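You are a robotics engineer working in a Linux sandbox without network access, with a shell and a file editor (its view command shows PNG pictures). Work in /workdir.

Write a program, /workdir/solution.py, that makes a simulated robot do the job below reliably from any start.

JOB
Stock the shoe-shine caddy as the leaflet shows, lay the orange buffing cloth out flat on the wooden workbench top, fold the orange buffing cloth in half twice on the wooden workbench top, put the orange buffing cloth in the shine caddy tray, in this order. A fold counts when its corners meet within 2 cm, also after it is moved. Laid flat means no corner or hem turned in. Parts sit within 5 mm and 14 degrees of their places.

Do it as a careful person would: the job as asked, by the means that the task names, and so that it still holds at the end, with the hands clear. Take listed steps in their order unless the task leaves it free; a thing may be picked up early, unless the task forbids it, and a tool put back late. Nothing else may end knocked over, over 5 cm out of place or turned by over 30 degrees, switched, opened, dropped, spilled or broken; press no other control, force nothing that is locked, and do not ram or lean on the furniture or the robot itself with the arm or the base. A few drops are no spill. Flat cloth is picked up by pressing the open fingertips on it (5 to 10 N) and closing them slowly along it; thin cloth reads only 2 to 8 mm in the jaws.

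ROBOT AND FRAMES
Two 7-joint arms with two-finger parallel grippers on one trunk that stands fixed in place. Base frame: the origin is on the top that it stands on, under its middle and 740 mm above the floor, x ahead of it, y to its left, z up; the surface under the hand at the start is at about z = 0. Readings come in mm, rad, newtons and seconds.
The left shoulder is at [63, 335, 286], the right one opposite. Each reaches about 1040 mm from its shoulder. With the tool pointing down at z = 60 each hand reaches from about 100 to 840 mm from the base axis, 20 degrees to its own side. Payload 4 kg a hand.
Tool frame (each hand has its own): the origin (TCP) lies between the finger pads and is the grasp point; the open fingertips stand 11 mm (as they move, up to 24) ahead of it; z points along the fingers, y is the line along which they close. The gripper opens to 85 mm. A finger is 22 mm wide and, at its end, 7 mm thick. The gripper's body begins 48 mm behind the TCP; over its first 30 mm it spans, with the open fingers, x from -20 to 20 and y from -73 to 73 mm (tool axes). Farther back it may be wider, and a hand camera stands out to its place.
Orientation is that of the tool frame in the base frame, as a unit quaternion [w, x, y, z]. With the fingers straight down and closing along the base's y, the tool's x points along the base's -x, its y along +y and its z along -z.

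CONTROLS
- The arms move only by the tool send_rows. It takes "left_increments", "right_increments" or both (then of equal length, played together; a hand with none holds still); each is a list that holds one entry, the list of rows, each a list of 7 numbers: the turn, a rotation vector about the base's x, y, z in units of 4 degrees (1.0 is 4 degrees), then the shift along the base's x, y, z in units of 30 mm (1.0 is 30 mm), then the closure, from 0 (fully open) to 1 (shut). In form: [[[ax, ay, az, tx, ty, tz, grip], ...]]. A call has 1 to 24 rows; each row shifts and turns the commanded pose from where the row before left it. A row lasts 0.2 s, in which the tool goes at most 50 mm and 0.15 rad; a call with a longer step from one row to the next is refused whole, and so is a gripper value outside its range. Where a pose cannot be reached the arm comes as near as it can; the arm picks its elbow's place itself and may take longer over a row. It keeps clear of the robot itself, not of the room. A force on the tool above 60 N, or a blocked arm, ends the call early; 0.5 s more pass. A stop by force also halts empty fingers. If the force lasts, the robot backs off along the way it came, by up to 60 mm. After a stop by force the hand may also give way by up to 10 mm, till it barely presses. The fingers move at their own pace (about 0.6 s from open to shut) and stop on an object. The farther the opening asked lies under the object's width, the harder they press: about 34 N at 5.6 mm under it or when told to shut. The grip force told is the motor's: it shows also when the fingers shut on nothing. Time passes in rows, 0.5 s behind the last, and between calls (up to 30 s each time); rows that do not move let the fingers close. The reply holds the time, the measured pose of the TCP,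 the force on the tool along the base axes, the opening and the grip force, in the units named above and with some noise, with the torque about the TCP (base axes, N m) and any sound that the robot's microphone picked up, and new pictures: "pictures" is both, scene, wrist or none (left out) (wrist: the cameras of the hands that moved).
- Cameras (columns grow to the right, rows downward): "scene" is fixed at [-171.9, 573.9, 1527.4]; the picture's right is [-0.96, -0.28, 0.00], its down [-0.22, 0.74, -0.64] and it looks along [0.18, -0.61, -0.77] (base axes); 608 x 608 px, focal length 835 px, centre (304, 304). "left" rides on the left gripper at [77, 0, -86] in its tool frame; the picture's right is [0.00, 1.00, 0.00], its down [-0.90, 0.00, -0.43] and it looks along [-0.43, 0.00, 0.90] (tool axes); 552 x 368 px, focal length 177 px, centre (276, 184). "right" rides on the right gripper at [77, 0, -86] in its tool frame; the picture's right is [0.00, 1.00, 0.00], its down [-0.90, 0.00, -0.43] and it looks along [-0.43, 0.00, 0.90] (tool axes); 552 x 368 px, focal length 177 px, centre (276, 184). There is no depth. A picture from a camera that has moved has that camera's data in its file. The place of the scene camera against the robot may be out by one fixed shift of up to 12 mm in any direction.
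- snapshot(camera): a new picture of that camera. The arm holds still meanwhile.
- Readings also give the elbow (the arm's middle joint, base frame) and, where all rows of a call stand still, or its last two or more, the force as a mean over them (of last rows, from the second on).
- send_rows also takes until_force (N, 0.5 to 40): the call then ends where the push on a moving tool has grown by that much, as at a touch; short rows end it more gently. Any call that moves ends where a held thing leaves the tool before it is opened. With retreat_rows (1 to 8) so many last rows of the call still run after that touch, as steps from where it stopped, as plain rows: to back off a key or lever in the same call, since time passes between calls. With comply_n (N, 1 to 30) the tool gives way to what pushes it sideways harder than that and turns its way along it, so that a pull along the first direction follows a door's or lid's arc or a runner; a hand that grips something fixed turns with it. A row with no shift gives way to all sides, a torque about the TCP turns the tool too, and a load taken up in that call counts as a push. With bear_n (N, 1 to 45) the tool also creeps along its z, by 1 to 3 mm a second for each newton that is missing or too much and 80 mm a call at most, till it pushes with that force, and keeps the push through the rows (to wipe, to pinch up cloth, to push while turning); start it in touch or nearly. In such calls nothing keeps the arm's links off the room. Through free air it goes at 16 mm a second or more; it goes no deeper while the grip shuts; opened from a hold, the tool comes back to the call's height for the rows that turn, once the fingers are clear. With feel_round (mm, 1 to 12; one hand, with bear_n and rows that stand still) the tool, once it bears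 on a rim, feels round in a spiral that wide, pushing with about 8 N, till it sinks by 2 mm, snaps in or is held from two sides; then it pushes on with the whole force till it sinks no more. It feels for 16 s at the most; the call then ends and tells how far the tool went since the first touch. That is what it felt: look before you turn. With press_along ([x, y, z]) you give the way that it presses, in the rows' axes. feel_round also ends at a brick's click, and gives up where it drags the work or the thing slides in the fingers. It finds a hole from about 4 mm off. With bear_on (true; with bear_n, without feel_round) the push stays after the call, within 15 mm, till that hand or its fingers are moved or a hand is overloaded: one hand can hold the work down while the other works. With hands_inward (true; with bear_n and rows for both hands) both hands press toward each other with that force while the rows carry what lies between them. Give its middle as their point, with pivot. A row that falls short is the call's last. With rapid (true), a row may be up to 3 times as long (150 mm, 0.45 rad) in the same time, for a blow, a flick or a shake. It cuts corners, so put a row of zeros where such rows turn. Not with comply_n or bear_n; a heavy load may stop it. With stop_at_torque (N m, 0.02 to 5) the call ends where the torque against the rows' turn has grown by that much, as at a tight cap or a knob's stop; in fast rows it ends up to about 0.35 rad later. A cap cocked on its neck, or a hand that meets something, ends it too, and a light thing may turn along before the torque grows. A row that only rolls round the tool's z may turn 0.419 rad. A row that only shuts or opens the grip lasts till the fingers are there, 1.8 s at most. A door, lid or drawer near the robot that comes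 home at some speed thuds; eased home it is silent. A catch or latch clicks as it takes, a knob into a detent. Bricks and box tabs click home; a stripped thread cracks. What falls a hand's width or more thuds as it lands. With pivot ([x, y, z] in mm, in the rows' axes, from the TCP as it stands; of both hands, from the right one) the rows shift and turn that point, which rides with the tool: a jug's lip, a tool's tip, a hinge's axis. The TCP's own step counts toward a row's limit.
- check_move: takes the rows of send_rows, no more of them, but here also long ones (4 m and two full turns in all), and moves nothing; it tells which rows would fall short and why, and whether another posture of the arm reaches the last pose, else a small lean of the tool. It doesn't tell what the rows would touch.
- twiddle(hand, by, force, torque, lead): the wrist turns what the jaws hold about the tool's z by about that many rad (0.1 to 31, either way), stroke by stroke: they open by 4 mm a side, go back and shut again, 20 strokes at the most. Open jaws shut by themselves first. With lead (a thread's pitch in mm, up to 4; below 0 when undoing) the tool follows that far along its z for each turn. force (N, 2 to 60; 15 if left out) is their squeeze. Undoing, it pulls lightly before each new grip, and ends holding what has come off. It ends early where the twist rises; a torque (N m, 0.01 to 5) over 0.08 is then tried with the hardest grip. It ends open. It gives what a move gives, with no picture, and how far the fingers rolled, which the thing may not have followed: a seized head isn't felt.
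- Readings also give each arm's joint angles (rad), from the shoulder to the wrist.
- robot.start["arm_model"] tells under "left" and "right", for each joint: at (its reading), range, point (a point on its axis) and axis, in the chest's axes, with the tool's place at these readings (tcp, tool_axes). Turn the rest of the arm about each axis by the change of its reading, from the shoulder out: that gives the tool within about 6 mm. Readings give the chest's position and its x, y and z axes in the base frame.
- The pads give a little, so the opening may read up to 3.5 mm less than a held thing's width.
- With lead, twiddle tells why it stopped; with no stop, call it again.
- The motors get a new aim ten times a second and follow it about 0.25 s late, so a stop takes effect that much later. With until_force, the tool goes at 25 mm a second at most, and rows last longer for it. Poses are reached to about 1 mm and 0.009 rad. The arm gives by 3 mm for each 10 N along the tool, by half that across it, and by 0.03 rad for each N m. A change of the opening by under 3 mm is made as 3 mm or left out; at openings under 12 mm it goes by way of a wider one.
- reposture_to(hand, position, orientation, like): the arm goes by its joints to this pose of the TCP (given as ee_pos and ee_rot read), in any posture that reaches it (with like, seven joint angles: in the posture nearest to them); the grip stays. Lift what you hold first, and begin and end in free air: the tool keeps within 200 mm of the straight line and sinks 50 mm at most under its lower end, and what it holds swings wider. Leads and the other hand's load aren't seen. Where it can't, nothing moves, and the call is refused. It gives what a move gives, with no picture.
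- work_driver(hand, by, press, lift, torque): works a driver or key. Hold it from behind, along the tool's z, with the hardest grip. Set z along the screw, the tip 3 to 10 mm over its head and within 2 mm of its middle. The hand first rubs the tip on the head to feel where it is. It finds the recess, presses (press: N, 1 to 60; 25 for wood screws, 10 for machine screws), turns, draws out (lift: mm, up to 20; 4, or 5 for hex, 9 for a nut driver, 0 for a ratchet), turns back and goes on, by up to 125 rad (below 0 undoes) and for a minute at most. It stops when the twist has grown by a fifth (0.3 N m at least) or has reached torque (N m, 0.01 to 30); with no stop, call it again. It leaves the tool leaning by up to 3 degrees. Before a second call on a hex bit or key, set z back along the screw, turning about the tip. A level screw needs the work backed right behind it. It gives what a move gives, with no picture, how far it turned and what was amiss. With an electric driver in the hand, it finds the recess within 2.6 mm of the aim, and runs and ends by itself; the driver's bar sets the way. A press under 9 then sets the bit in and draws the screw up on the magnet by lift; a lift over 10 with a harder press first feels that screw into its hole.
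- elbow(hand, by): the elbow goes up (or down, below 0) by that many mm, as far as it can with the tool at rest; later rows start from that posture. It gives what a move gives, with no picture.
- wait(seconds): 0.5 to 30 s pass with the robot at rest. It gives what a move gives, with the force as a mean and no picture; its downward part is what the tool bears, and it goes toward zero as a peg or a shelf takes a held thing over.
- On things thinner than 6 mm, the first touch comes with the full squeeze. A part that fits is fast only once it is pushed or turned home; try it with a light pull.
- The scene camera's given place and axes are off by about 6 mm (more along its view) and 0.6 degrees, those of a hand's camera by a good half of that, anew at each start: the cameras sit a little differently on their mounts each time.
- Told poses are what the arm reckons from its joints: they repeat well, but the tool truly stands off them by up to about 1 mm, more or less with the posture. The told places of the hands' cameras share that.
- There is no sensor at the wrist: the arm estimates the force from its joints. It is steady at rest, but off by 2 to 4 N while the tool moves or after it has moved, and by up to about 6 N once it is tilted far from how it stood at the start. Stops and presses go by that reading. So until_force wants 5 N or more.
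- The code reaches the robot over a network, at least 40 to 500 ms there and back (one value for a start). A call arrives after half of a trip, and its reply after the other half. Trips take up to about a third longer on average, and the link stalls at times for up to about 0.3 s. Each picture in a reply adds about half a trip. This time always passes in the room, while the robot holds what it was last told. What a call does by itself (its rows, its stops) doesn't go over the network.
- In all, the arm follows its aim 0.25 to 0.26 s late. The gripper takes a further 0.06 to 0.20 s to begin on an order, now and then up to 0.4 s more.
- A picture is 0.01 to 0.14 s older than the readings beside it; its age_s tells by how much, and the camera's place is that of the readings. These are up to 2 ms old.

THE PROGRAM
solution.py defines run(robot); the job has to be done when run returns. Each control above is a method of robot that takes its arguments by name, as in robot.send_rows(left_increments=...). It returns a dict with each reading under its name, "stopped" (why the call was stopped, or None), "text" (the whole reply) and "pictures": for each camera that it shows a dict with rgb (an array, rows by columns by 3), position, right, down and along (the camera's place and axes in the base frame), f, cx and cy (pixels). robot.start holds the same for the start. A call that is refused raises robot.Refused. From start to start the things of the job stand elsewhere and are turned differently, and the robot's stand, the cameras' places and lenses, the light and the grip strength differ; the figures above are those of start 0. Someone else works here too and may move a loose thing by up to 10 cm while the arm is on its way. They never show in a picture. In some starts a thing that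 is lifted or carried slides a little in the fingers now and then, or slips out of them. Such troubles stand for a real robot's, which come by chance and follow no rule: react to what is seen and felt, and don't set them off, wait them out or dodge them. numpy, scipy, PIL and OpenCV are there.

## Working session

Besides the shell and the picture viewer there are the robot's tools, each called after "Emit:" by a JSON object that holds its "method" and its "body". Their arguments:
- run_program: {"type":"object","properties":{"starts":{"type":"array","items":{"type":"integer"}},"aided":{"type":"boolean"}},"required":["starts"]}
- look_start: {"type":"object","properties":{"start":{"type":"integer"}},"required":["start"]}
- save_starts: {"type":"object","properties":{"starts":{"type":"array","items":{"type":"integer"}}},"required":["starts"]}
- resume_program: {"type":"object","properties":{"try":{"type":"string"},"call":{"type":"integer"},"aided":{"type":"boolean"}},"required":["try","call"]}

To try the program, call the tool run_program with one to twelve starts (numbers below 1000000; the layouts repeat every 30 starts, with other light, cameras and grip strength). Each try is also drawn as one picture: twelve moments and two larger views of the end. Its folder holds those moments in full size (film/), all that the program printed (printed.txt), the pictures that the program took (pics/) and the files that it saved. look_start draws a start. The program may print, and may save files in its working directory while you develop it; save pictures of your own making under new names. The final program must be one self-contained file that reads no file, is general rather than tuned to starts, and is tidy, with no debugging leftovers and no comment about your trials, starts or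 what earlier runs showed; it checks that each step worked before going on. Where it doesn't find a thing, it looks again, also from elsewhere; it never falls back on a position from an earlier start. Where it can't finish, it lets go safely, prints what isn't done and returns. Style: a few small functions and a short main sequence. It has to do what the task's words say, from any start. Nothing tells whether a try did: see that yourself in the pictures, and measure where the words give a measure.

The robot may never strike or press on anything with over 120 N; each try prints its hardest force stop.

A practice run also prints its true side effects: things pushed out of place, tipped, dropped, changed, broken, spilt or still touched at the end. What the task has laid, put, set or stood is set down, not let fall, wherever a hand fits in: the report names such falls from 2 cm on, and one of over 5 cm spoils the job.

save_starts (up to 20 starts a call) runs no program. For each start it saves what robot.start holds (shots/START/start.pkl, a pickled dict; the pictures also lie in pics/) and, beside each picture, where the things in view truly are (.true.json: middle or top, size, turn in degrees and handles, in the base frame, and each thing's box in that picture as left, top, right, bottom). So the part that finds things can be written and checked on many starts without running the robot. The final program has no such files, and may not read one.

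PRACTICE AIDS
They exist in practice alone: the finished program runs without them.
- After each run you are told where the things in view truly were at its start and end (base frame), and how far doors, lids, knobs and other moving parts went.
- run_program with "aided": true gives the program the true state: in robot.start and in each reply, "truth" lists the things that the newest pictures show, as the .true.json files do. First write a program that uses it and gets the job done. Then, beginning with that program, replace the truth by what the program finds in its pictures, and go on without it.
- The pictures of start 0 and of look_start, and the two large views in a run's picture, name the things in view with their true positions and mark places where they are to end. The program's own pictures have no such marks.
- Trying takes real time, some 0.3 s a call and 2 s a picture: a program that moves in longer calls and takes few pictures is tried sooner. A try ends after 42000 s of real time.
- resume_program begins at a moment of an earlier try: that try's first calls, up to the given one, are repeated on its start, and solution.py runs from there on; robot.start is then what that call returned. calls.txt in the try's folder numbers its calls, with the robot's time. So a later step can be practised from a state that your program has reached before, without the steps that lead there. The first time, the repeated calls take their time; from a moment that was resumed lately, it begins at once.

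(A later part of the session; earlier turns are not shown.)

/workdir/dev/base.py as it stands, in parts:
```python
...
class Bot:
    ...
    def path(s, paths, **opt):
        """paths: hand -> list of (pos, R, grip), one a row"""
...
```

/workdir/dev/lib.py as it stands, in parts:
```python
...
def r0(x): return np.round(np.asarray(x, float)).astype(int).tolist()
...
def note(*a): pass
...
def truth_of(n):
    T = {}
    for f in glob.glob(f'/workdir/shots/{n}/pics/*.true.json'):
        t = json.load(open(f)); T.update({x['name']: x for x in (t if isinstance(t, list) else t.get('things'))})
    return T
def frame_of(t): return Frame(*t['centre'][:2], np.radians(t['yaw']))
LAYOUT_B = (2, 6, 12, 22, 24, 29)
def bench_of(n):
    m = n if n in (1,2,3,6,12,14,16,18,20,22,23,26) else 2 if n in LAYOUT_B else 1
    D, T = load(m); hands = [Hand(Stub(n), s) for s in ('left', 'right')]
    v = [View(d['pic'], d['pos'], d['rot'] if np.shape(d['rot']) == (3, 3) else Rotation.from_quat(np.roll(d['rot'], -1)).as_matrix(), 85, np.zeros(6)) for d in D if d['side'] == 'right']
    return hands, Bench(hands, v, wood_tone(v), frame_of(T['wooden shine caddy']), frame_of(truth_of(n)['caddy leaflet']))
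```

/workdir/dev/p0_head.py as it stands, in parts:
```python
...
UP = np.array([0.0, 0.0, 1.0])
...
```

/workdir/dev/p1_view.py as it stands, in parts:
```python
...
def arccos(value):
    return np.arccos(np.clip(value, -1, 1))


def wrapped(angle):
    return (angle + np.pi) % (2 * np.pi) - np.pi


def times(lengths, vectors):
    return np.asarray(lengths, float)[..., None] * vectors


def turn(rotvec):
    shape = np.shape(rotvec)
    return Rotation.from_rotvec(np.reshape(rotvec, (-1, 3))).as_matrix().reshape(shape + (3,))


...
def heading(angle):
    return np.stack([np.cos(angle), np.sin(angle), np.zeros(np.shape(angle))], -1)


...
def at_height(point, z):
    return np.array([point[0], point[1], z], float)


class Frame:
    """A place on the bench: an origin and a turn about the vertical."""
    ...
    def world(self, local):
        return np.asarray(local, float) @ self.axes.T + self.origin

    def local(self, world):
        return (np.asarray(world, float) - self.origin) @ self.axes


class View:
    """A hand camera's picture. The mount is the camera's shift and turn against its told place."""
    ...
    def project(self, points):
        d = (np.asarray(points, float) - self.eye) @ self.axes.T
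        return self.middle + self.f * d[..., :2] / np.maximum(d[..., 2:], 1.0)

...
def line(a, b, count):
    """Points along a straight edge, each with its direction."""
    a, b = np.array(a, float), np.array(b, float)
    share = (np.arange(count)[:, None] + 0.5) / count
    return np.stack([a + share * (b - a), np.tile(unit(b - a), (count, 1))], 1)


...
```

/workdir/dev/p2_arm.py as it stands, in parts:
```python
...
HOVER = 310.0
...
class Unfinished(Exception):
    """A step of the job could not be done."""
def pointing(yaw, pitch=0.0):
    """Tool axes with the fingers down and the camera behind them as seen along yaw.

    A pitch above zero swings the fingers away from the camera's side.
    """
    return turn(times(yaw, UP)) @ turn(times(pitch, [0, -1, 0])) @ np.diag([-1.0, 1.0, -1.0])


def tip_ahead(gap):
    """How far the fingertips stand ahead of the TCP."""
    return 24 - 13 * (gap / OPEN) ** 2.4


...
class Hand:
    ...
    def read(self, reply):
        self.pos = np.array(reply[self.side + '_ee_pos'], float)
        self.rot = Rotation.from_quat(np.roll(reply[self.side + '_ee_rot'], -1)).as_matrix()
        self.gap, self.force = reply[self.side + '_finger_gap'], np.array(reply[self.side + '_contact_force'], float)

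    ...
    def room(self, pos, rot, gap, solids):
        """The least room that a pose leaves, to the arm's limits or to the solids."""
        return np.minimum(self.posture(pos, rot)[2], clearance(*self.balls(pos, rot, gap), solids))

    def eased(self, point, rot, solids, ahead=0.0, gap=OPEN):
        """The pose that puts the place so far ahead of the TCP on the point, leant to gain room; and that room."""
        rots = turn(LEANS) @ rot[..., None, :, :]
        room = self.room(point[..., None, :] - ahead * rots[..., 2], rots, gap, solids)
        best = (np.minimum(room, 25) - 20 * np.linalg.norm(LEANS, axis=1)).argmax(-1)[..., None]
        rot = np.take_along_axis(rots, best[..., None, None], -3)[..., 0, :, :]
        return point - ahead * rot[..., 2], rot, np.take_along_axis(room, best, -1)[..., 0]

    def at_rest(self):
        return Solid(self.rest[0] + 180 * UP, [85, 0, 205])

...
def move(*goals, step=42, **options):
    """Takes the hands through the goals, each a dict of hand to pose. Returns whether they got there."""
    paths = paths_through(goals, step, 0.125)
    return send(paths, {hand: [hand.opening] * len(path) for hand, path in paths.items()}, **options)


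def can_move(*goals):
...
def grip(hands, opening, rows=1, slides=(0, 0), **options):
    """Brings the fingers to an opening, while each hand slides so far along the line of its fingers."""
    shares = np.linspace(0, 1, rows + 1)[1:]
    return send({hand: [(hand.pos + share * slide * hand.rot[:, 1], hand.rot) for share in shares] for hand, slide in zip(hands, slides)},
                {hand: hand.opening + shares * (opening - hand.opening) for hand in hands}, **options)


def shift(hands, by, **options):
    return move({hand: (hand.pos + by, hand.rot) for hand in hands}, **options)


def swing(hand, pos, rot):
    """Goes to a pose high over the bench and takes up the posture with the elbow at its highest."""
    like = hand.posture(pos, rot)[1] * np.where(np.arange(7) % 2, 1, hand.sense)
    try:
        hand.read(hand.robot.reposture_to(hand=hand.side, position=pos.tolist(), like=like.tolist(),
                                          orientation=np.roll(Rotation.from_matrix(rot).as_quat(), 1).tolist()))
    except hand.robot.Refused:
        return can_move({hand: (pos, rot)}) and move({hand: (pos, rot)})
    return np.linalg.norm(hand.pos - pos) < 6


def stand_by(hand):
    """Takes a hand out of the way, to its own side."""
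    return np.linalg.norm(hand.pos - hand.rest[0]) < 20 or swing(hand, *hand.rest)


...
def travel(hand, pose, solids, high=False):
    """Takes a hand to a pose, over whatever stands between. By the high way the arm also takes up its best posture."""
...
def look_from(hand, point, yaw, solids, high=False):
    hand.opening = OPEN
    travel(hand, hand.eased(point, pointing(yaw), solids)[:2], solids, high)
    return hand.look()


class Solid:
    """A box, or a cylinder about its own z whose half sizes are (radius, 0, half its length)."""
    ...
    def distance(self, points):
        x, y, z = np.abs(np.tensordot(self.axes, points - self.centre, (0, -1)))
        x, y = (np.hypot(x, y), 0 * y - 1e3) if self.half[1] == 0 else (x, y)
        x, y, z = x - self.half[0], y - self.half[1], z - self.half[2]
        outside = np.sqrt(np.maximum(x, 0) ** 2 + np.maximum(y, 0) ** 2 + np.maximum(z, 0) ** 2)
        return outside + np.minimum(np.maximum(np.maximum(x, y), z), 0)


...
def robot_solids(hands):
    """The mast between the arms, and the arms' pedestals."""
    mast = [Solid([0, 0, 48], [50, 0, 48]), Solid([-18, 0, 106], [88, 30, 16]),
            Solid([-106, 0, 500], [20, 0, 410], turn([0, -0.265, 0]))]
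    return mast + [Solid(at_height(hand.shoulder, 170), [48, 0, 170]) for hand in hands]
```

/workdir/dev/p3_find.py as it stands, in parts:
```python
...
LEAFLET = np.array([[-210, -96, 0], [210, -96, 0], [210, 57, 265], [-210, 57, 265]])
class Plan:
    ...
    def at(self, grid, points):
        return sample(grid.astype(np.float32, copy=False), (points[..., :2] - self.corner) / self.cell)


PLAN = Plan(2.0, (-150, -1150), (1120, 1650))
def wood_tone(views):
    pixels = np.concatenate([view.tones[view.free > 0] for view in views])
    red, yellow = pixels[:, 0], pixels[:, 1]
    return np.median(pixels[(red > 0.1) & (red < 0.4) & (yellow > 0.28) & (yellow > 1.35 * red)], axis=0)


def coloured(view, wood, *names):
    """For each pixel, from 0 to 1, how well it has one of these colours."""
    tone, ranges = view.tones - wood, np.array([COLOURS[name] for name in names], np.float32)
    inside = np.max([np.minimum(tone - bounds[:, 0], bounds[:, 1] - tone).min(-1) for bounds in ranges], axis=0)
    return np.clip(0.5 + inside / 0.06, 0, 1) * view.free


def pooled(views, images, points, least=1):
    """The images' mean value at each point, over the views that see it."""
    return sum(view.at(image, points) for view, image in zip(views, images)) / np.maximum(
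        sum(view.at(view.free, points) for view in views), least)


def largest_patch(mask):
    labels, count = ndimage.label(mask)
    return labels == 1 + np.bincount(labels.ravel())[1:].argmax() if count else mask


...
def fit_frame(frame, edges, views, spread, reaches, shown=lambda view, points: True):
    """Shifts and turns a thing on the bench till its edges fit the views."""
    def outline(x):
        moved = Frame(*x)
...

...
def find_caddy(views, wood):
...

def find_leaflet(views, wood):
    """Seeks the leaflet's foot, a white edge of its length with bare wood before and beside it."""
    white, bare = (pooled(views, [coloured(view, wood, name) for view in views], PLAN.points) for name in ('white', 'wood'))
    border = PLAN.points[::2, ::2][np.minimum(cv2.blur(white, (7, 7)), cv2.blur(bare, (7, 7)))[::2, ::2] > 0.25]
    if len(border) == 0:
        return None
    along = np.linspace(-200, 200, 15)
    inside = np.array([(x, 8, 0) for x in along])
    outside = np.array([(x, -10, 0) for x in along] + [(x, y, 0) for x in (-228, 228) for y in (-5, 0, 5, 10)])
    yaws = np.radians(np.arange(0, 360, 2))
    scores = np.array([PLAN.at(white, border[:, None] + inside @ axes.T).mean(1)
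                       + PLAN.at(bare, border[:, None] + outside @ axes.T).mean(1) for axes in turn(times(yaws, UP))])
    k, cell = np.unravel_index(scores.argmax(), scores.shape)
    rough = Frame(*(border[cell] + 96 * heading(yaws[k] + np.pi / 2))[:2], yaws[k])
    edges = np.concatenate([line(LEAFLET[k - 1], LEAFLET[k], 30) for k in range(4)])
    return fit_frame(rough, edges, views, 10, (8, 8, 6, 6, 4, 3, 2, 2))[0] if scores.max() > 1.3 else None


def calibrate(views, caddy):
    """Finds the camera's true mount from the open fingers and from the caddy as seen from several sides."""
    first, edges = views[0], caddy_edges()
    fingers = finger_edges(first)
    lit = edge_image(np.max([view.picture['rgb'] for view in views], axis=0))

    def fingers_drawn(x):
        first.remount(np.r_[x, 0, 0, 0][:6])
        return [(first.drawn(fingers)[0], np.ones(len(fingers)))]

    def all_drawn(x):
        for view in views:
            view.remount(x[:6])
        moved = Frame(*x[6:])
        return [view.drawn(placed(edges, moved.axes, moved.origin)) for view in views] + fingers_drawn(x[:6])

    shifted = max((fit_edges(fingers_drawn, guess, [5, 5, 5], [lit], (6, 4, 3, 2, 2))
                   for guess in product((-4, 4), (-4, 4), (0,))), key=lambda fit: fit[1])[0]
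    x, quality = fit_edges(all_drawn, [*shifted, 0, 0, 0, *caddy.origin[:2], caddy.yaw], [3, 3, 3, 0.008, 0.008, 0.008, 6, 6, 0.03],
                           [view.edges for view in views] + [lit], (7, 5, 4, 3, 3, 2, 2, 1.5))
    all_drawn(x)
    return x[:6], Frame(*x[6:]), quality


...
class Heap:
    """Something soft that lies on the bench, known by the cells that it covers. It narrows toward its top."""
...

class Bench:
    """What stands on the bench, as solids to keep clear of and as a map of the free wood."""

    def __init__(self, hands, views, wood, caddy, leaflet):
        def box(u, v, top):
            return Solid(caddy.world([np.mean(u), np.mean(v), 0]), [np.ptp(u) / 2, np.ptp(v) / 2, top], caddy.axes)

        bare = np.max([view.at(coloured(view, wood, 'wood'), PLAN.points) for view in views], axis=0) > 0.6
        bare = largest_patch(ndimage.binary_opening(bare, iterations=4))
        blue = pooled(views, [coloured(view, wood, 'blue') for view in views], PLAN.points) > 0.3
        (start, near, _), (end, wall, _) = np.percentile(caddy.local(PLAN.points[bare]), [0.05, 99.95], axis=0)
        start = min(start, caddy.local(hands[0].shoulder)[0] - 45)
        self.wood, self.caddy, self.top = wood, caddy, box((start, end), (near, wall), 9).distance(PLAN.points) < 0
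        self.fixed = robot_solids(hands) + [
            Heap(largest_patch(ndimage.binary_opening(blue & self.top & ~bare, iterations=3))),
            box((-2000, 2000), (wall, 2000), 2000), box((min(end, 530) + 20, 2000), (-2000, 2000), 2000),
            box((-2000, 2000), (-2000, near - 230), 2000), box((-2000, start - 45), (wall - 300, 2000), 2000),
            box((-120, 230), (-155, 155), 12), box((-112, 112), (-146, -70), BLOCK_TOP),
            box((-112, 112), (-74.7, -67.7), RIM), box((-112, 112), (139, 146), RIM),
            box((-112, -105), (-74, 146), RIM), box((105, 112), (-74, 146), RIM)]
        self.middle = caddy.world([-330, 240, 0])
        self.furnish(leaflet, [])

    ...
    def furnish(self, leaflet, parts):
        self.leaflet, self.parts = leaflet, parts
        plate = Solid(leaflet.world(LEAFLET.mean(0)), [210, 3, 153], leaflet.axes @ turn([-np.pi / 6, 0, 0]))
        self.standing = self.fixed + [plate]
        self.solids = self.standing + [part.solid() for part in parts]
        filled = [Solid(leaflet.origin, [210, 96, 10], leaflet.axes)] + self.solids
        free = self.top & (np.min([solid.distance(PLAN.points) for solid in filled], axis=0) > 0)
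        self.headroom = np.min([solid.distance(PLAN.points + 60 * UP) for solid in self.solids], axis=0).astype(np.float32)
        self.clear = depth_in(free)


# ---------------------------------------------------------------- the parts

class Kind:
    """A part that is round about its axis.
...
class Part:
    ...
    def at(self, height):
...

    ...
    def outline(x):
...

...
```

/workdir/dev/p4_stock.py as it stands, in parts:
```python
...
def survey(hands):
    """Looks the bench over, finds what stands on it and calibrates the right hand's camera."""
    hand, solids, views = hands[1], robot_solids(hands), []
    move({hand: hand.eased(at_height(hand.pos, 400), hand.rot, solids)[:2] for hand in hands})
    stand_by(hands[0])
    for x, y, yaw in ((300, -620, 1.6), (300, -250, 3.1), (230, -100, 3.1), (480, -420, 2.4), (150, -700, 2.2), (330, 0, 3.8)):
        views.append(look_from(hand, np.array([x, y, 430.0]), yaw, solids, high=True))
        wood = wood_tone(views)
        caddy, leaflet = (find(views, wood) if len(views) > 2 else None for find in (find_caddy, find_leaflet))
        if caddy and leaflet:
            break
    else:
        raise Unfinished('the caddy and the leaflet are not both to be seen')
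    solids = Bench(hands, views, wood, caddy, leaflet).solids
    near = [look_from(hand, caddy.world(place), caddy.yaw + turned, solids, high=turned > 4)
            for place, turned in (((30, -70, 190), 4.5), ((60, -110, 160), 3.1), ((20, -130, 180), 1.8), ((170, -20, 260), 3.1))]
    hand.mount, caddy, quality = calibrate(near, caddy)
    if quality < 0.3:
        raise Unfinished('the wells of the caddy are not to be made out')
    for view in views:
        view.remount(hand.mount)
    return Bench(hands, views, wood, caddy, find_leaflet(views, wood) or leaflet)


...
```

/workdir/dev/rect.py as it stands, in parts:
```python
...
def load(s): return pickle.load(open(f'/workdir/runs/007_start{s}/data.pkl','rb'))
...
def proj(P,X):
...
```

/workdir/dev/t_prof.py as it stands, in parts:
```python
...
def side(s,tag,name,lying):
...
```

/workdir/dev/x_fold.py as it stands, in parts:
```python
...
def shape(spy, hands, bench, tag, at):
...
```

View /workdir/view/a.jpg

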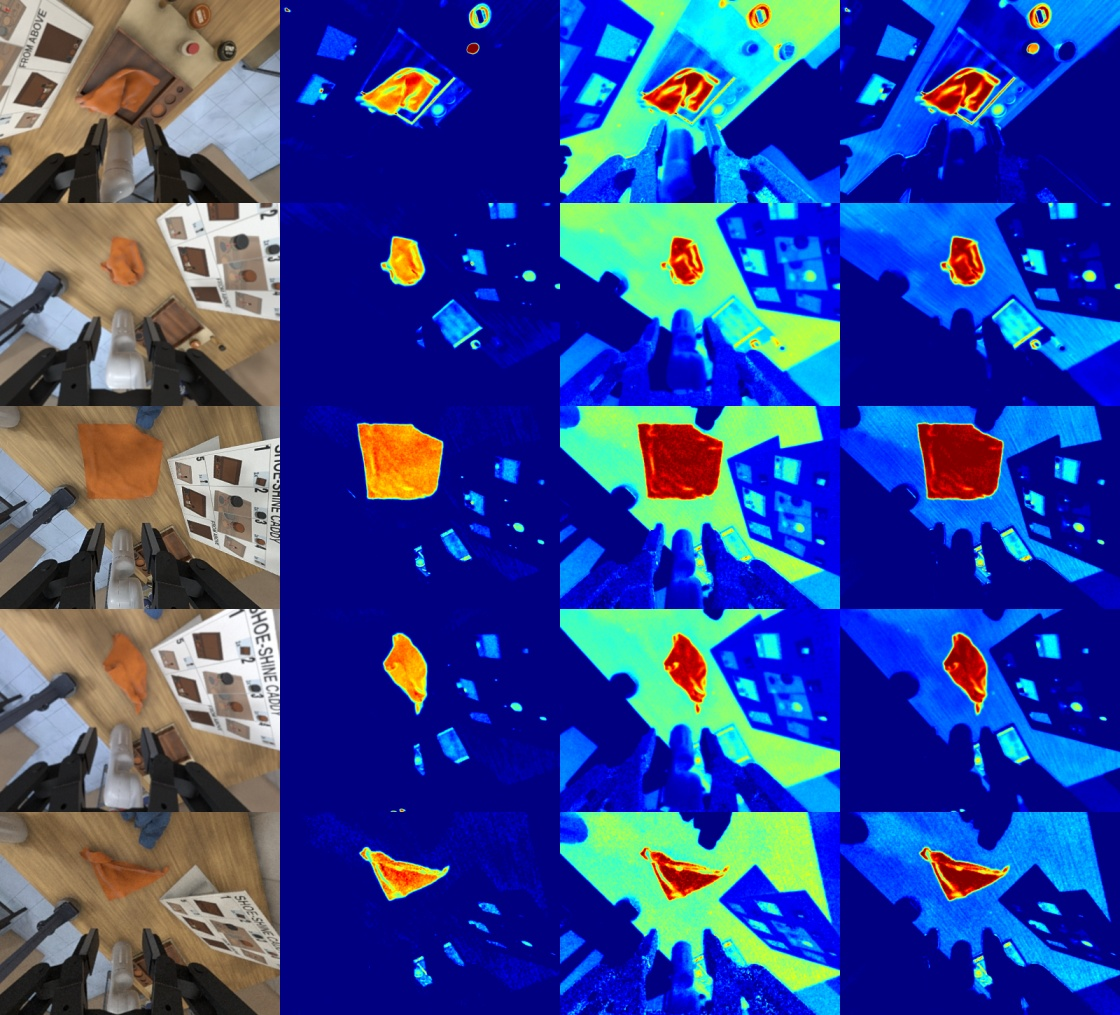

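```bash
cd /workdir; python3 - <<'E'
import re
s=open('dev/p3_find.py').read()
a=s.index('def find_leaflet'); b=s.index('def calibrate')
s=s[:a]+'''def find_leaflet(views, wood, facing):
    """Seeks the leaflet's foot, a white edge of its length with bare wood before it, and fits its outline."""
    white, bare = (pooled(views, [coloured(view, wood, name) for view in views], PLAN.points) for name in ('white', 'wood'))
    border = PLAN.points[::2, ::2][np.minimum(cv2.blur(white, (7, 7)), cv2.blur(bare, (7, 7)))[::2, ::2] > 0.25]
    if len(border) == 0:
        return None
    inside, before = (np.array([(x, y, 0) for x in np.linspace(-200, 200, 15)]) for y in (8, -10))
    beside = np.array([(x, y, 0) for x in (-228, 228) for y in (0, 5, 10)])
    yaws = facing + np.radians(np.arange(-50, 51, 2))
    scores = np.array([sum(PLAN.at(grid, border[:, None] + points @ axes.T).mean(1)
                           for grid, points in ((white, inside), (bare, before), ((bare - white) / 2, beside)))
                       for axes in turn(times(yaws, UP))])
    k, cell = np.unravel_index(scores.argmax(), scores.shape)
    rough = Frame(*(border[cell] + 96 * heading(yaws[k] + np.pi / 2))[:2], yaws[k])
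    edges = np.concatenate([line(LEAFLET[k - 1], LEAFLET[k], 30) for k in range(4)])
    note('score', scores.max())
    return fit_frame(rough, edges, views, 10, (8, 8, 6, 6, 4, 3, 2, 2))[0] if scores.max() > 1.6 else None


'''+s[b:]
open('dev/p3_find.py','w').write(s)
E
cat > /tmp/a6.py <<'E'
import sys; sys.path.insert(0,'dev')
import lib
from lib import *
S=[0]
def nt(tag,x,*a): S[0]=round(float(x),2)
lib.note=nt
def err(f,t): return None if f is None else (r0(f.origin[:2]-t['centre'][:2]),r0(np.degrees(wrapped(f.yaw-np.radians(t['yaw'])))))
for m in (1,2,3,6,12,14,16,18,20,22,23,26):
    D,T=load(m); v=[View(d['pic'], d['pos'], d['rot'] if np.shape(d['rot']) == (3, 3) else Rotation.from_quat(np.roll(d['rot'], -1)).as_matrix(), 85, np.zeros(6)) for d in D if d['side']=='right' and d['pos'][2]>350]
    print(m,len(v),err(find_leaflet(v,wood_tone(v),np.radians(T['wooden shine caddy']['yaw'])),T['caddy leaflet']),S,end='; ')
for s in (26,40,12,24,29):
    P=pickle.load(open(f'runs/040_start{s}/data.pkl','rb')); print()
    for x in P[0]:
        v=[View(*a,P[1]) for a in x['views']]; print(s,err(find_leaflet(v,P[2],P[3][2]),x['T']['caddy leaflet']),S,end='; ')
E
python3 /tmp/a6.py
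```

```text
1 3 ([-1, -2], -1) [2.32]; 2 3 ([-5, -1], 0) [2.07]; 3 3 ([-1, -16], 0) [2.05]; 6 3 ([0, 4], 0) [2.37]; 12 3 ([0, -2], 1) [2.43]; 14 3 ([2, -3], 0) [2.23]; 16 3 ([-6, -2], -1) [2.29]; 18 3 ([4, -1], -1) [2.31]; 20 3 ([1, 3], 1) [2.35]; 22 3 ([-5, 1], 0) [1.72]; 23 3 ([-9, -4], 0) [2.32]; 26 3 ([-1, -1], -1) [2.34]; 
26 ([-3, 0], 0) [2.37]; 26 ([15, 79], 0) [1.99]; 26 ([-2, 0], 0) [2.0]; 26 ([14, 78], 0) [1.99]; 26 ([15, 79], 0) [1.99]; 26 ([15, 79], 0) [1.99]; 
40 ([-4, 1], 0) [2.41]; 40 ([-2, 1], 0) [2.4]; 40 ([-4, 1], 0) [2.39]; 40 ([-4, 1], 0) [2.37]; 
12 ([-3, -2], 1) [2.25]; 12 ([-61, 79], 0) [1.87]; 12 ([-26, 35], 0) [1.87]; 12 ([-61, 79], 0) [1.87]; 12 ([-100, 273], -50) [1.61]; 12 None [1.6]; 
24 ([-4, -2], 0) [2.1]; 24 None [1.47]; 24 None [1.46]; 24 None [1.46]; 24 None [1.46]; 24 None [1.47]; 
29 ([-4, -2], 0) [2.27]; 29 ([-133, 278], -38) [2.05]; 29 ([-135, 302], -38) [2.07]; 
```

```bash
cd /workdir; cat > /tmp/a7.py <<'E'
import sys; sys.path.insert(0,'dev')
from lib import *
rows=[]
for s in (26,12,24,29):
    P=pickle.load(open(f'runs/040_start{s}/data.pkl','rb')); x=P[0][1]; v=[View(*a,P[1]) for a in x['views']]; F=frame_of(x['T']['caddy leaflet'])
    row=[]
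    for V in v[:2]:
        im=V.picture['rgb'][:,:,::-1].copy(); cv2.polylines(im,[V.project(F.world(LEAFLET)).astype(np.int32)],True,(0,255,0))
        row+=[im,(np.dstack([coloured(V,P[2],'white'),coloured(V,P[2],'white'),coloured(V,P[2],'wood')])*255).astype(np.uint8)]
    rows.append(np.hstack(row))
cv2.imwrite('view/a.jpg',cv2.resize(np.vstack(rows),None,fx=.55,fy=.55,interpolation=cv2.INTER_AREA))
E
python3 /tmp/a7.py
```

```text
(no output)
```

View /workdir/view/a.jpg

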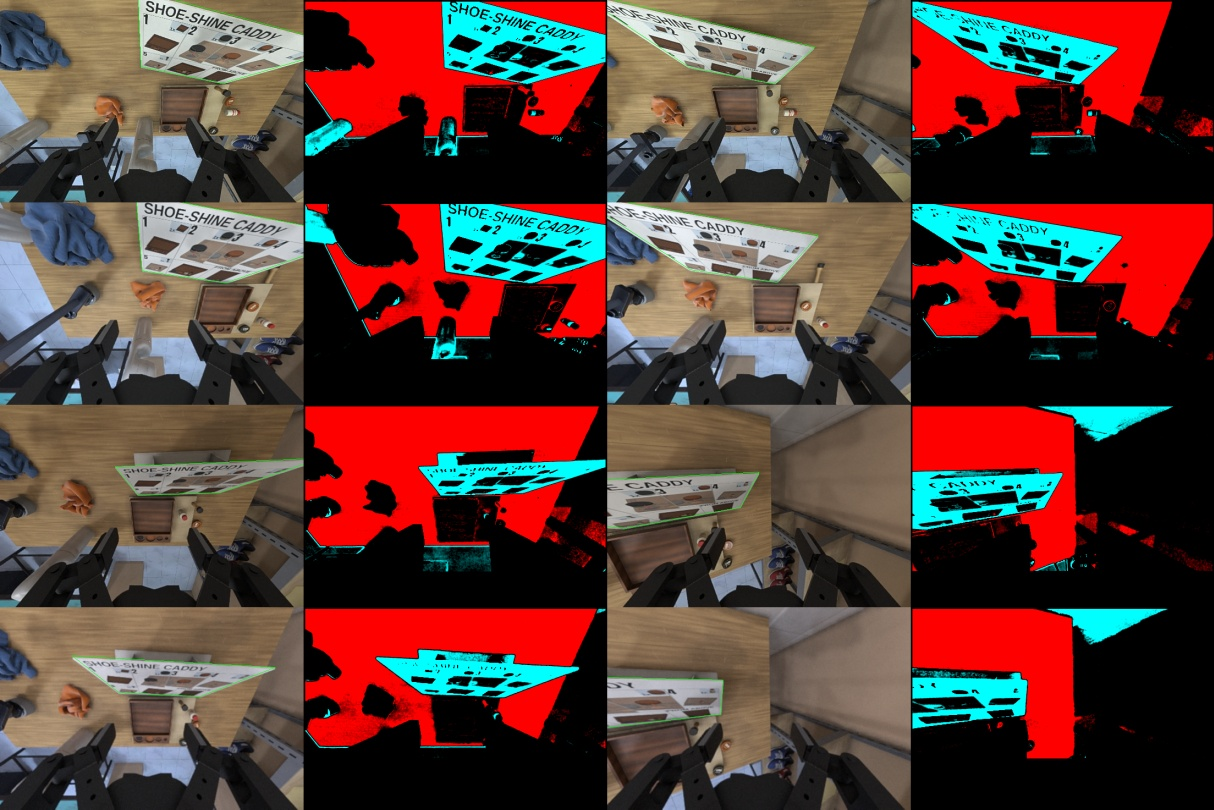

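```bash
cd /workdir; python3 - <<'E'
s=open('dev/p3_find.py').read()
a=s.index('def find_leaflet'); b=s.index('def calibrate')
s=s[:a]+'''def find_leaflet(views, wood, facing):
    """Seeks the leaflet by its white margin, and fits its outline."""
    whites, yaws = [coloured(view, wood, 'white') for view in views], facing + np.radians(np.arange(-50, 51, 2.5))
    foot = PLAN.points[::3, ::3][abs(cv2.blur(pooled(views, whites, PLAN.points), (7, 7)) - 0.5)[::3, ::3] < 0.3]
    if len(foot) == 0:
        return None
    along, scores = np.linspace(-190, 190, 7), 0
    rows = [(-0.04, along, -2), (0.025, along, 2), (0.975, along, 1), (1.04, along, -1)]
    rows += [(up, (-x, x), weight) for up in (0.08, 0.35, 0.62, 0.9) for x, weight in ((202, 1), (221, -1))]
    for up, xs, weight in rows:
        points = times(xs, [1, 0, 0]) + up * (LEAFLET[3] - LEAFLET[0])
        white = pooled(views, whites, PLAN.points + UP * points[0, 2])
        scores += weight * np.array([PLAN.at(white, foot[:, None] + points @ axes.T).mean(1) for axes in turn(times(yaws, UP))])
    k, cell = np.unravel_index(scores.argmax(), scores.shape)
    rough = Frame(*(foot[cell] + 96 * heading(yaws[k] + np.pi / 2))[:2], yaws[k])
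    edges = np.concatenate([line(LEAFLET[k - 1], LEAFLET[k], 30) for k in range(4)])
    note('score', scores.max())
    return fit_frame(rough, edges, views, 10, (8, 8, 6, 6, 4, 3, 2, 2))[0] if scores.max() > 3 else None


'''+s[b:]
open('dev/p3_find.py','w').write(s)
E
time python3 /tmp/a6.py; python3 - <<'E'
import sys; sys.path.insert(0,'/workdir/dev')
from lib import *
for n in range(30):
    try: T=truth_of(n); C=frame_of(T['wooden shine caddy']) if 'wooden shine caddy' in T else (Frame(410,-558,-np.pi/4) if n in LAYOUT_B else Frame(145,-535,-np.pi/2)); L=T['caddy leaflet']; print(n,r0(C.local(L['centre'])[:2]),round(L['yaw']-np.degrees(C.yaw)),'cloth',r0(C.local(T['orange buffing cloth']['centre'])[:2]) if 'orange buffing cloth' in T else '',end=' | ')
    except Exception as e: print(n,'?',end=' | ')
E
```

```text
1 3 ([-1, -3], -1) [3.89]; 2 3 ([-4, -1], 0) [4.65]; 3 3 ([-1, -2], 0) [4.09]; 6 3 ([0, 4], 0) [4.27]; 12 3 ([1, -2], 1) [4.81]; 14 3 ([2, -3], 0) [3.94]; 16 3 ([-6, -2], -1) [4.78]; 18 3 ([4, -1], -1) [4.37]; 20 3 ([1, 3], 1) [4.6]; 22 3 ([-5, 1], 0) [4.04]; 23 3 ([-9, -4], 0) [5.0]; 26 3 ([-1, -1], -1) [5.13]; 
26 ([-3, 0], 0) [5.25]; 26 ([-2, 1], 0) [6.31]; 26 ([-2, 0], 0) [6.38]; 26 ([-2, 1], 0) [6.32]; 26 ([-2, 1], 0) [6.36]; 26 ([-2, 1], 0) [6.35]; 
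40 ([-4, 1], 0) [6.6]; 40 ([-2, 1], 0) [5.89]; 40 ([-4, 1], 0) [5.76]; 40 ([-4, 1], 0) [5.44]; 
12 ([-3, -2], 1) [5.68]; 12 ([-2, 0], 0) [6.61]; 12 ([-1, -1], 0) [6.51]; 12 ([-2, 0], 0) [6.61]; 12 ([-2, -5], 0) [5.34]; 12 ([-2, -5], 0) [5.12]; 
24 ([-4, -2], 0) [6.61]; 24 ([-2, -1], 0) [5.43]; 24 ([-1, -1], 0) [5.5]; 24 ([0, -1], 0) [5.73]; 24 ([0, -1], 0) [5.55]; 24 ([-1, -1], 0) [5.65]; 
29 ([-4, -1], 0) [5.87]; 29 ([-1, -3], 1) [6.1]; 29 ([-1, -3], 1) [5.87]; 0 [-158, 334] -15 cloth [-389, 20] | 1 [-160, 355] -4 cloth [-355, 99] | 2 [-173, 320] 15 cloth [-390, 112] | 3 [-137, 297] 0 cloth [-337, 109] | 4 [-164, 342] -12 cloth [-341, 73] | 5 [-170, 347] 11 cloth [-409, 58] | 6 [-154, 314] 4 cloth [-428, 93] | 7 [-90, 312] -3 cloth [-368, 84] | 8 [-245, 284] 0 cloth [-356, 63] | 9 [-136, 349] 5 cloth [-360, 67] | 10 ? | 11 [-102, 296] 1 cloth [-422, 86] | 12 [-257, 301] -1 cloth [-373, 99] | 13 [-189, 316] -3 cloth [-384, 3] | 14 [-165, 349] 5 cloth [-360, 49] | 15 [-200, 299] 4 cloth [-373, -2] | 16 [-179, 313] -12 cloth [-310, 35] | 17 [-218, 320] -9 cloth [-376, 51] | 18 [-187, 326] -11 cloth [-436, 40] | 19 [-251, 313] 2 cloth [-396, 6] | 20 [-156, 332] 17 cloth [-360, 6] | 21 [-130, 325] -4 cloth [-403, 28] | 22 [-260, 298] -5 cloth [-374, 134] | 23 [-130, 307] -2 cloth [-354, 99] | 24 [-231, 319] -2 cloth [-383, 138] | 25 [-127, 340] 5 cloth [-376, -9] | 26 [-282, 285] -3 cloth [-391, 5] | 27 [-188, 288] -1 cloth [-387, 75] | 28 [-112, 337] -18 cloth [-384, 94] | 29 [-170, 325] -15 cloth [-395, 117] | 
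real	0m53.987s
user	0m49.049s
sys	0m7.739s
```

```bash
cd /workdir; cat > dev/p4b_leaflet.py <<'E'


# ---------------------------------------------------------------- making room

def look_for_leaflet(hands, bench, guess):
    """Brings the leaflet's place up to date."""
    stand_by(hands[0])
    views = []
    for u in (-120, 60, -330, 200):
        views.append(look_from(hands[1], guess.world([u, -150, 400]), guess.yaw - np.pi / 2, bench.fixed, high=True))
        leaflet = find_leaflet(views, bench.wood, bench.caddy.yaw)
        if leaflet:
            note('leaflet', leaflet, guess, views)
            return bench.furnish(leaflet, bench.parts)
    raise Unfinished('the leaflet is not to be seen')


def slides_of(hands, start, goal, solids):
    """The ways to set a hand's fingertips on an end of the leaflet's foot and slide it, the farthest first.

    Each is the hand, the leaflet's places on the way and the hand's poses there.
    """
    states = np.linspace([*start.origin[:2], start.yaw], [*goal.origin[:2], start.yaw + wrapped(goal.yaw - start.yaw)], 21)
    places, found = [Frame(*state) for state in states], []
    for (hand, idle), (end, yaw), pitch in product((hands, hands[::-1]), ((-1, 0), (1, np.pi)), (0.4, 0.6)):
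        rot = pointing(yaw, pitch)
        pos = [end * 195, 40, 2 + 11 * np.sin(pitch)] - tip_ahead(64) * rot[:, 2]
        poses = [(place.world(pos), place.axes @ rot) for place in places]
        rooms = list(takewhile(lambda room: room > 6, (hand.room(*pose, 64, solids + [idle.at_rest(), plate_of(place)])
                                                       for place, pose in zip(places, poses))))
        if len(rooms) > 2:
            found.append((len(rooms) + min(min(rooms), 25) / 25 - pitch, hand, places[:len(rooms)], poses[:len(rooms)]))
    return [slide[1:] for slide in sorted(found, key=lambda slide: -slide[0])]


def slide_leaflet(hands, bench, goal, within):
    """Slides the leaflet by its foot to the goal, in as many goes as that takes."""
    place, press = bench.leaflet, dict(bear_n=20, press_along=[0, 0, -1])
    for _ in range(6):
        look_for_leaflet(hands, bench, place)
        if np.linalg.norm(bench.leaflet.world(LEAFLET) - goal.world(LEAFLET), axis=1).max() < within:
            return
        for hand, places, poses in slides_of(hands, bench.leaflet, goal, bench.fixed):
            (pos, rot), hand.opening = poses[0], 64
            stand_by(hands[hand is hands[0]])
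            if travel(hand, (pos + rot @ [12, 0, -100], rot), bench.solids, high=True) and can_move({hand: poses[0]}, {hand: poses[-1]}):
                break
        else:
            break
        if move({hand: (pos + 4 * UP, rot)}, step=12) and grip([hand], 64, rows=5, **press):
            place, (end, turned) = places[-1], poses[-1]
            move({hand: (at_height(end, hand.pos[2]), turned)}, step=18, **press)
        grip([hand], 70)
        for way in (12 * UP, hand.rot @ [6, 0, -50], hand.rot @ [6, 0, -50]):
            shift([hand], way, step=14)
        rise([hand], bench.fixed + [plate_of(place)])
    raise Unfinished('the leaflet cannot be slid to its place')
E
python3 - <<'E'
s=open('/workdir/dev/p3_find.py').read()
s=s.replace('''        plate = Solid(leaflet.world(LEAFLET.mean(0)), [210, 3, 153], leaflet.axes @ turn([-np.pi / 6, 0, 0]))
        self.standing = self.fixed + [plate]
''','''        self.standing = self.fixed + [plate_of(leaflet)]
''')
s=s.replace('''class Bench:
''','''def plate_of(leaflet):
    return Solid(leaflet.world(LEAFLET.mean(0)), [210, 3, 153], leaflet.axes @ turn([-np.pi / 6, 0, 0]))


class Bench:
''')
a=s.index("        filled = [Solid(leaflet.origin"); b=s.index("\n\n# ---------------------------------------------------------------- the parts")
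s=s[:a]+s[b:]
s=s.replace('''        self.fixed = robot_solids(hands) + [
            Heap(largest_patch(ndimage.binary_opening(blue & self.top & ~bare, iterations=3))),
            box((-2000, 2000), (wall, 2000), 2000),''','''        shirt = Heap(largest_patch(ndimage.binary_opening(blue & self.top & ~bare, iterations=3)))
        self.fixed = robot_solids(hands) + [
            shirt, box((-2000, 2000), (wall, 2000), 2000),''')
s=s.replace('''        self.middle = caddy.world([-330, 240, 0])
''','''        strips = caddy.world([[(u, v, 50) for v in np.arange(wall - 470, wall - 100, 10)] for u in range(-120, -600, -5)])
        width = 5 * len(list(takewhile(lambda strip: shirt.distance(strip).min() > 0, strips)))
        self.middle = caddy.world([-120 - max(width, 360) / 2, wall - 290, 0])
''')
s=s.replace('"""What stands on the bench, as solids to keep clear of and as a map of the free wood."""','"""What stands on the bench, as solids to keep clear of, and the middle of the room between the caddy and the shirt."""')
s=s.replace("    note('score', scores.max())\n","")
open('/workdir/dev/p3_find.py','w').write(s)
s=open('/workdir/dev/p4_stock.py').read()
s=s.replace('''        caddy, leaflet = (find(views, wood) if len(views) > 2 else None for find in (find_caddy, find_leaflet))
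        if caddy and leaflet:''','''        caddy = len(views) > 2 and find_caddy(views, wood)
        leaflet = caddy and find_leaflet(views, wood, caddy.yaw)
        if leaflet:''').replace("find_leaflet(views, wood) or leaflet","find_leaflet(views, wood, caddy.yaw) or leaflet")
open('/workdir/dev/p4_stock.py','w').write(s)
s=open('/workdir/dev/p2_arm.py').read()
s=s.replace('''def swing(hand''','''def rise(hands, solids):
    return move({hand: hand.eased(at_height(hand.pos, max(hand.pos[2], HOVER)), hand.rot, solids, gap=hand.opening)[:2] for hand in hands})


def swing(hand''')
open('/workdir/dev/p2_arm.py','w').write(s)
E
grep -n "bench.clear\|headroom" dev/p*.py | cut -c1-120; cat > /tmp/a8.py <<'E'
import sys; sys.path.insert(0,'dev')
from lib import *
B={m:bench_of(m) for m in (1,2)}
for m in (3,6,12,14,16,18,20,22,23,26):
    h,b=bench_of(m); sh=b.fixed[5]; u=[u for u in range(-120,-700,-5) if sh.distance(b.caddy.world([(u,v,50) for v in range(120,490,10)])).min()<=0]
    print(m,r0(b.caddy.local(b.middle)[:2]),u[:1],end='; ')
print()
for n in range(30):
    if n==10: continue
    hands,bench=B[2 if n in LAYOUT_B else 1]; home=frame_of(truth_of(n)['caddy leaflet']); park=Frame(*bench.caddy.world([170,340,0])[:2],bench.caddy.yaw); out=[]
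    for a,g in ((home,park),(park,home)):
        for k in range(3):
            S=slides_of(hands,a,g,bench.fixed)
            if not S: out.append('NONE'); break
            h,pl,po=S[0]; out.append(f"{h.side[0]}{'-+'[int(a.local(po[0][0])[0]>0)]}{len(pl)} p{arccos(-po[0][1][2,2]):.1f}"); a=pl[-1]
            if len(pl)==21: break
        out.append('|')
    print(n,*out,end='   ')
E
python3 /tmp/a8.py
```

```text
dev/p5_cloth.py:13:    mask = largest_patch(ndimage.binary_opening(orange & (bench.clear > -25), iterations=2))
dev/p5_cloth.py:208:    centres, away = (values[(away < 260) & (PLAN.at(bench.clear, centres) > 60)] for values in (cent
dev/p5_cloth.py:212:        room, run_up = (PLAN.at(bench.clear, ends[:, None] + sheet @ turn(UP * yaw).T - back * headi
dev/p5_cloth.py:251:        brushing = max(0, 45 - PLAN.at(bench.headroom, np.linspace(swept[:, :-1], swept[:, 1:], 5)).
3 [-328, 299] [-535]; 6 [-332, 322] [-545]; 12 [-328, 299] [-535]; 14 [-325, 287] [-530]; 16 [-330, 297] [-540]; 18 [-332, 323] [-545]; 20 [-330, 309] [-540]; 22 [-332, 298] [-545]; 23 [-330, 291] [-540]; 26 [-330, 295] [-540]; 
0 r-21 p0.6 | r-21 p0.6 |   1 r-21 p0.6 | r-21 p0.6 |   2 r-21 p0.4 | r-21 p0.4 |   3 r-21 p0.6 | r-21 p0.6 |   4 r-21 p0.6 | r-21 p0.6 |   5 r-21 p0.6 | r-21 p0.6 |   6 r-21 p0.4 | r-21 p0.4 |   7 r-21 p0.6 | r-21 p0.6 |   8 r+14 p0.4 r-21 p0.6 | r-19 p0.4 r+21 p0.6 |   9 r-21 p0.6 | r-21 p0.6 |   11 r-21 p0.6 | r-21 p0.6 |   12 r+5 p0.4 r-21 p0.4 | r-19 p0.4 r+21 p0.4 |   13 r-21 p0.6 | r-21 p0.6 |   14 r-21 p0.6 | r-21 p0.6 |   15 r-21 p0.4 | r-21 p0.4 |   16 r-21 p0.6 | r-21 p0.6 |   17 r-21 p0.4 | r-21 p0.4 |   18 r-21 p0.6 | r-21 p0.6 |   19 r+14 p0.4 r-21 p0.6 | r-19 p0.4 r+21 p0.6 |   20 r-21 p0.6 | r-21 p0.6 |   21 r-21 p0.6 | r-21 p0.6 |   22 r+6 p0.4 r-21 p0.6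 | r-20 p0.4 r+21 p0.6 |   23 r-21 p0.6 | r-21 p0.6 |   24 r-21 p0.4 | r-21 p0.4 |   25 r-21 p0.6 | r-21 p0.6 |   26 r+15 p0.4 r-21 p0.6 | r-18 p0.4 r+21 p0.6 |   27 r-21 p0.4 | r-21 p0.4 |   28 r-21 p0.6 | r-21 p0.6 |   29 r-21 p0.6 | r-21 p0.6 |   
```

```bash
cd /workdir; grep "slide_leaflet<run" runs/040_start40/moves.txt runs/040_start12/moves.txt runs/040_start29/moves.txt | grep -v "r\[-\|r\[[0-9]\.\|r\[[0-9][0-9]\." | cut -c15-170 | head -40; ls runs/040_start24/film; sed -n 42,46p runs/040_start24/calls.txt | cut -c1-300
```

```text
40/moves.txt:40 65.5 slide_leaflet<run send   r[588.9, -196.1, 25.0] F[-1, 0, 1] g63.9 q[0.5, 1.0, 0.1, 1.2, 0.2, 1.2, 0.8]
40/moves.txt:41 67.1 slide_leaflet<run send {'bear_n': 22}  r[590.9, -195.6, 23.8] F[-6, -2, 23] g62.8 q[0.5, 1.0, 0.1, 1.2, 0.2, 1.2, 0.8]
40/moves.txt:42 71.9 slide_leaflet<run send {'bear_n': 22}  r[540.6, -518.3, 22.9] F[2, 8, 21] g62.8 q[-0.0, 0.8, 0.2, 1.8, 0.5, 0.5, 1.3]
40/moves.txt:43 74.5 slide_leaflet<run send   r[528.7, -473.2, 97.9] F[1, 0, 0] g63.9 q[0.0, 0.7, 0.1, 1.8, 0.5, 0.8, 1.3]
40/moves.txt:64 103.8 slide_leaflet<run send   r[535.3, -520.4, 26.0] F[0, -1, 0] g63.9 q[-0.0, 0.8, 0.2, 1.7, 0.5, 0.6, 1.3]
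40/moves.txt:65 106.2 slide_leaflet<run send {'bear_n': 22}  r[537.2, -521.3, 23.3] F[-3, 0, 22] g64.4 q[-0.0, 0.8, 0.2, 1.7, 0.5, 0.6, 1.3]
40/moves.txt:66 111.0 slide_leaflet<run send {'bear_n': 22}  r[595.1, -201.8, 23.6] F[-2, -8, 21] g63.7 q[0.5, 1.1, 0.1, 1.2, 0.3, 1.2, 0.8]
40/moves.txt:67 113.6 slide_leaflet<run send   r[604.2, -146.8, 98.4] F[0, 0, -1] g64.4 q[0.5, 1.0, 0.1, 0.9, 0.2, 1.5, 0.8]
12/moves.txt:40 72.4 slide_leaflet<run send   r[608.8, -282.1, 26.9] F[-4, 0, 2] g63.9 q[-0.1, 1.1, -0.1, 1.1, -0.2, 1.3, -0.7]
12/moves.txt:41 74.7 slide_leaflet<run send {'bear_n': 22}  r[610.8, -280.5, 22.0] F[-7, 2, 19] g69.3 q[-0.1, 1.1, -0.1, 1.1, -0.2, 1.3, -0.7]
12/moves.txt:42 76.6 slide_leaflet<run send {'bear_n': 22}  r[678.4, -334.9, 24.3] F[-10, 5, 21] g62.4 q[-0.2, 1.3, -0.1, 0.5, -0.2, 1.6, -0.6]
12/moves.txt:43 77.6 slide_leaflet<run send  STOP r[678.4, -340.3, 25.8] F[-2, 1, -1] g64.5 q[-0.2, 1.3, -0.1, 0.5, -0.2, 1.6, -0.6]
12/moves.txt:56 101.1 slide_leaflet<run send   r[225.9, -850.1, 24.9] F[-2, 0, 0] g64.5 q[-1.2, 1.1, 0.0, 1.0, 0.2, 1.4, 0.4]
12/moves.txt:57 102.8 slide_leaflet<run send {'bear_n': 22}  r[226.0, -850.0, -5.4] F[-3, 1, 0] g64.5 q[-1.2, 1.2, 0.0, 1.0, 0.1, 1.4, 0.3]
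12/moves.txt:58 105.5 slide_leaflet<run send   r[261.3, -883.8, 82.8] F[-3, -1, 0] g64.5 q[-1.1, 1.2, 0.0, 0.6, 0.1, 1.7, 0.4]
12/moves.txt:71 130.5 slide_leaflet<run send   r[205.8, -833.1, 26.4] F[-3, -1, 2] g64.5 q[-1.2, 1.1, 0.1, 1.1, 0.1, 1.3, 0.4]
12/moves.txt:72 132.2 slide_leaflet<run send {'bear_n': 22}  r[206.4, -833.6, -1.7] F[-3, 0, 1] g64.5 q[-1.2, 1.1, 0.1, 1.1, 0.1, 1.3, 0.4]
12/moves.txt:73 134.9 slide_leaflet<run send   r[242.2, -868.8, 85.3] F[-4, 1, 1] g64.5 q[-1.1, 1.1, 0.1, 0.8, 0.1, 1.6, 0.4]
12/moves.txt:86 159.7 slide_leaflet<run send   r[384.9, -44.7, 25.4] F[0, 1, -2] g64.5 q[1.1, 0.8, 0.2, 1.8, 0.4, 0.7, 0.9]
12/moves.txt:87 162.1 slide_leaflet<run send {'bear_n': 22}  r[386.9, -42.5, 23.0] F[1, 0, 15] g66.0 q[1.1, 0.8, 0.2, 1.8, 0.4, 0.7, 0.9]
12/moves.txt:88 167.6 slide_leaflet<run send {'bear_n': 22}  r[676.5, -270.5, -4.0] F[-6, 3, 12] g87.9 q[0.3, 1.0, 0.0, 1.5, 0.6, 0.6, 1.6]
12/moves.txt:89 169.1 slide_leaflet<run send  STOP r[662.8, -263.2, 27.3] F[-1, 0, -1] g65.7 q[0.3, 0.9, 0.0, 1.5, 0.6, 0.6, 1.6]
12/moves.txt:117 233.5 slide_leaflet<run send   r[492.3, -333.7, 26.4] F[-4, 3, 4] g64.8 q[0.5, 0.7, 0.4, 2.2, 0.8, 0.1, 1.3]
12/moves.txt:118 236.0 slide_leaflet<run send {'bear_n': 22}  r[492.9, -332.8, 21.4] F[-8, 2, 25] g62.1 q[0.5, 0.7, 0.4, 2.2, 0.8, 0.1, 1.3]
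12/moves.txt:119 237.2 slide_leaflet<run send {'bear_n': 22} STOP r[502.1, -330.0, 19.9] F[0, 3, 4] g65.7 q[0.4, 0.7, 0.3, 2.1, 0.7, 0.3, 1.3]
12/moves.txt:120 239.8 slide_leaflet<run send   r[472.3, -290.5, 107.4] F[0, 1, -2] g64.5 q[0.5, 0.5, 0.1, 2.1, 0.6, 0.6, 1.4]
29/moves.txt:40 70.3 slide_leaflet<run send   r[449.4, -15.0, 26.3] F[-2, -1, 1] g64.1 q[1.0, 0.9, 0.1, 1.5, 0.3, 0.9, 1.0]
29/moves.txt:41 72.5 slide_leaflet<run send {'bear_n': 22}  r[452.0, -13.0, 23.4] F[-2, -3, 20] g63.7 q[1.0, 0.9, 0.1, 1.5, 0.3, 0.9, 1.0]
29/moves.txt:42 76.9 slide_leaflet<run send {'bear_n': 22} STOP r[629.0, -214.9, 6.6] F[-4, -2, 5] g70.6 q[0.4, 0.9, 0.1, 1.6, 0.6, 0.6, 1.5]
29/moves.txt:43 78.0 slide_leaflet<run send  STOP r[626.6, -213.8, 23.5] F[0, -2, 1] g65.9 q[0.4, 0.9, 0.1, 1.6, 0.6, 0.6, 1.5]
29/moves.txt:71 141.4 slide_leaflet<run send   r[462.4, -288.2, 27.7] F[-3, -3, 3] g65.5 q[0.6, 0.7, 0.3, 2.2, 0.9, 0.2, 1.1]
29/moves.txt:72 143.7 slide_leaflet<run send {'bear_n': 22}  r[465.5, -286.8, 20.4] F[-4, -2, 24] g64.1 q[0.6, 0.7, 0.3, 2.2, 0.9, 0.2, 1.0]
29/moves.txt:73 144.9 slide_leaflet<run send {'bear_n': 22} STOP r[475.3, -282.7, 20.7] F[-3, -2, 4] g62.3 q[0.5, 0.7, 0.2, 2.1, 0.8, 0.4, 1.1]
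29/moves.txt:74 147.6 slide_leaflet<run send   r[447.6, -243.6, 108.9] F[-2, -2, -1] g65.2 q[0.5, 0.5, 0.0, 2.1, 0.6, 0.7, 1.2]
00_0s.png
01_17s.png
02_33s.png
03_53s.png
04_64s.png
05_89s.png
06_107s.png
07_138s.png
08_157s.png
09_186s.png
10_214s.png
11_262s.png
42 74.2 s send_rows
43 75.8 s send_rows
44 77.0 s send_rows
45 79.0 s send_rows
46 82.9 s reposture_to
```

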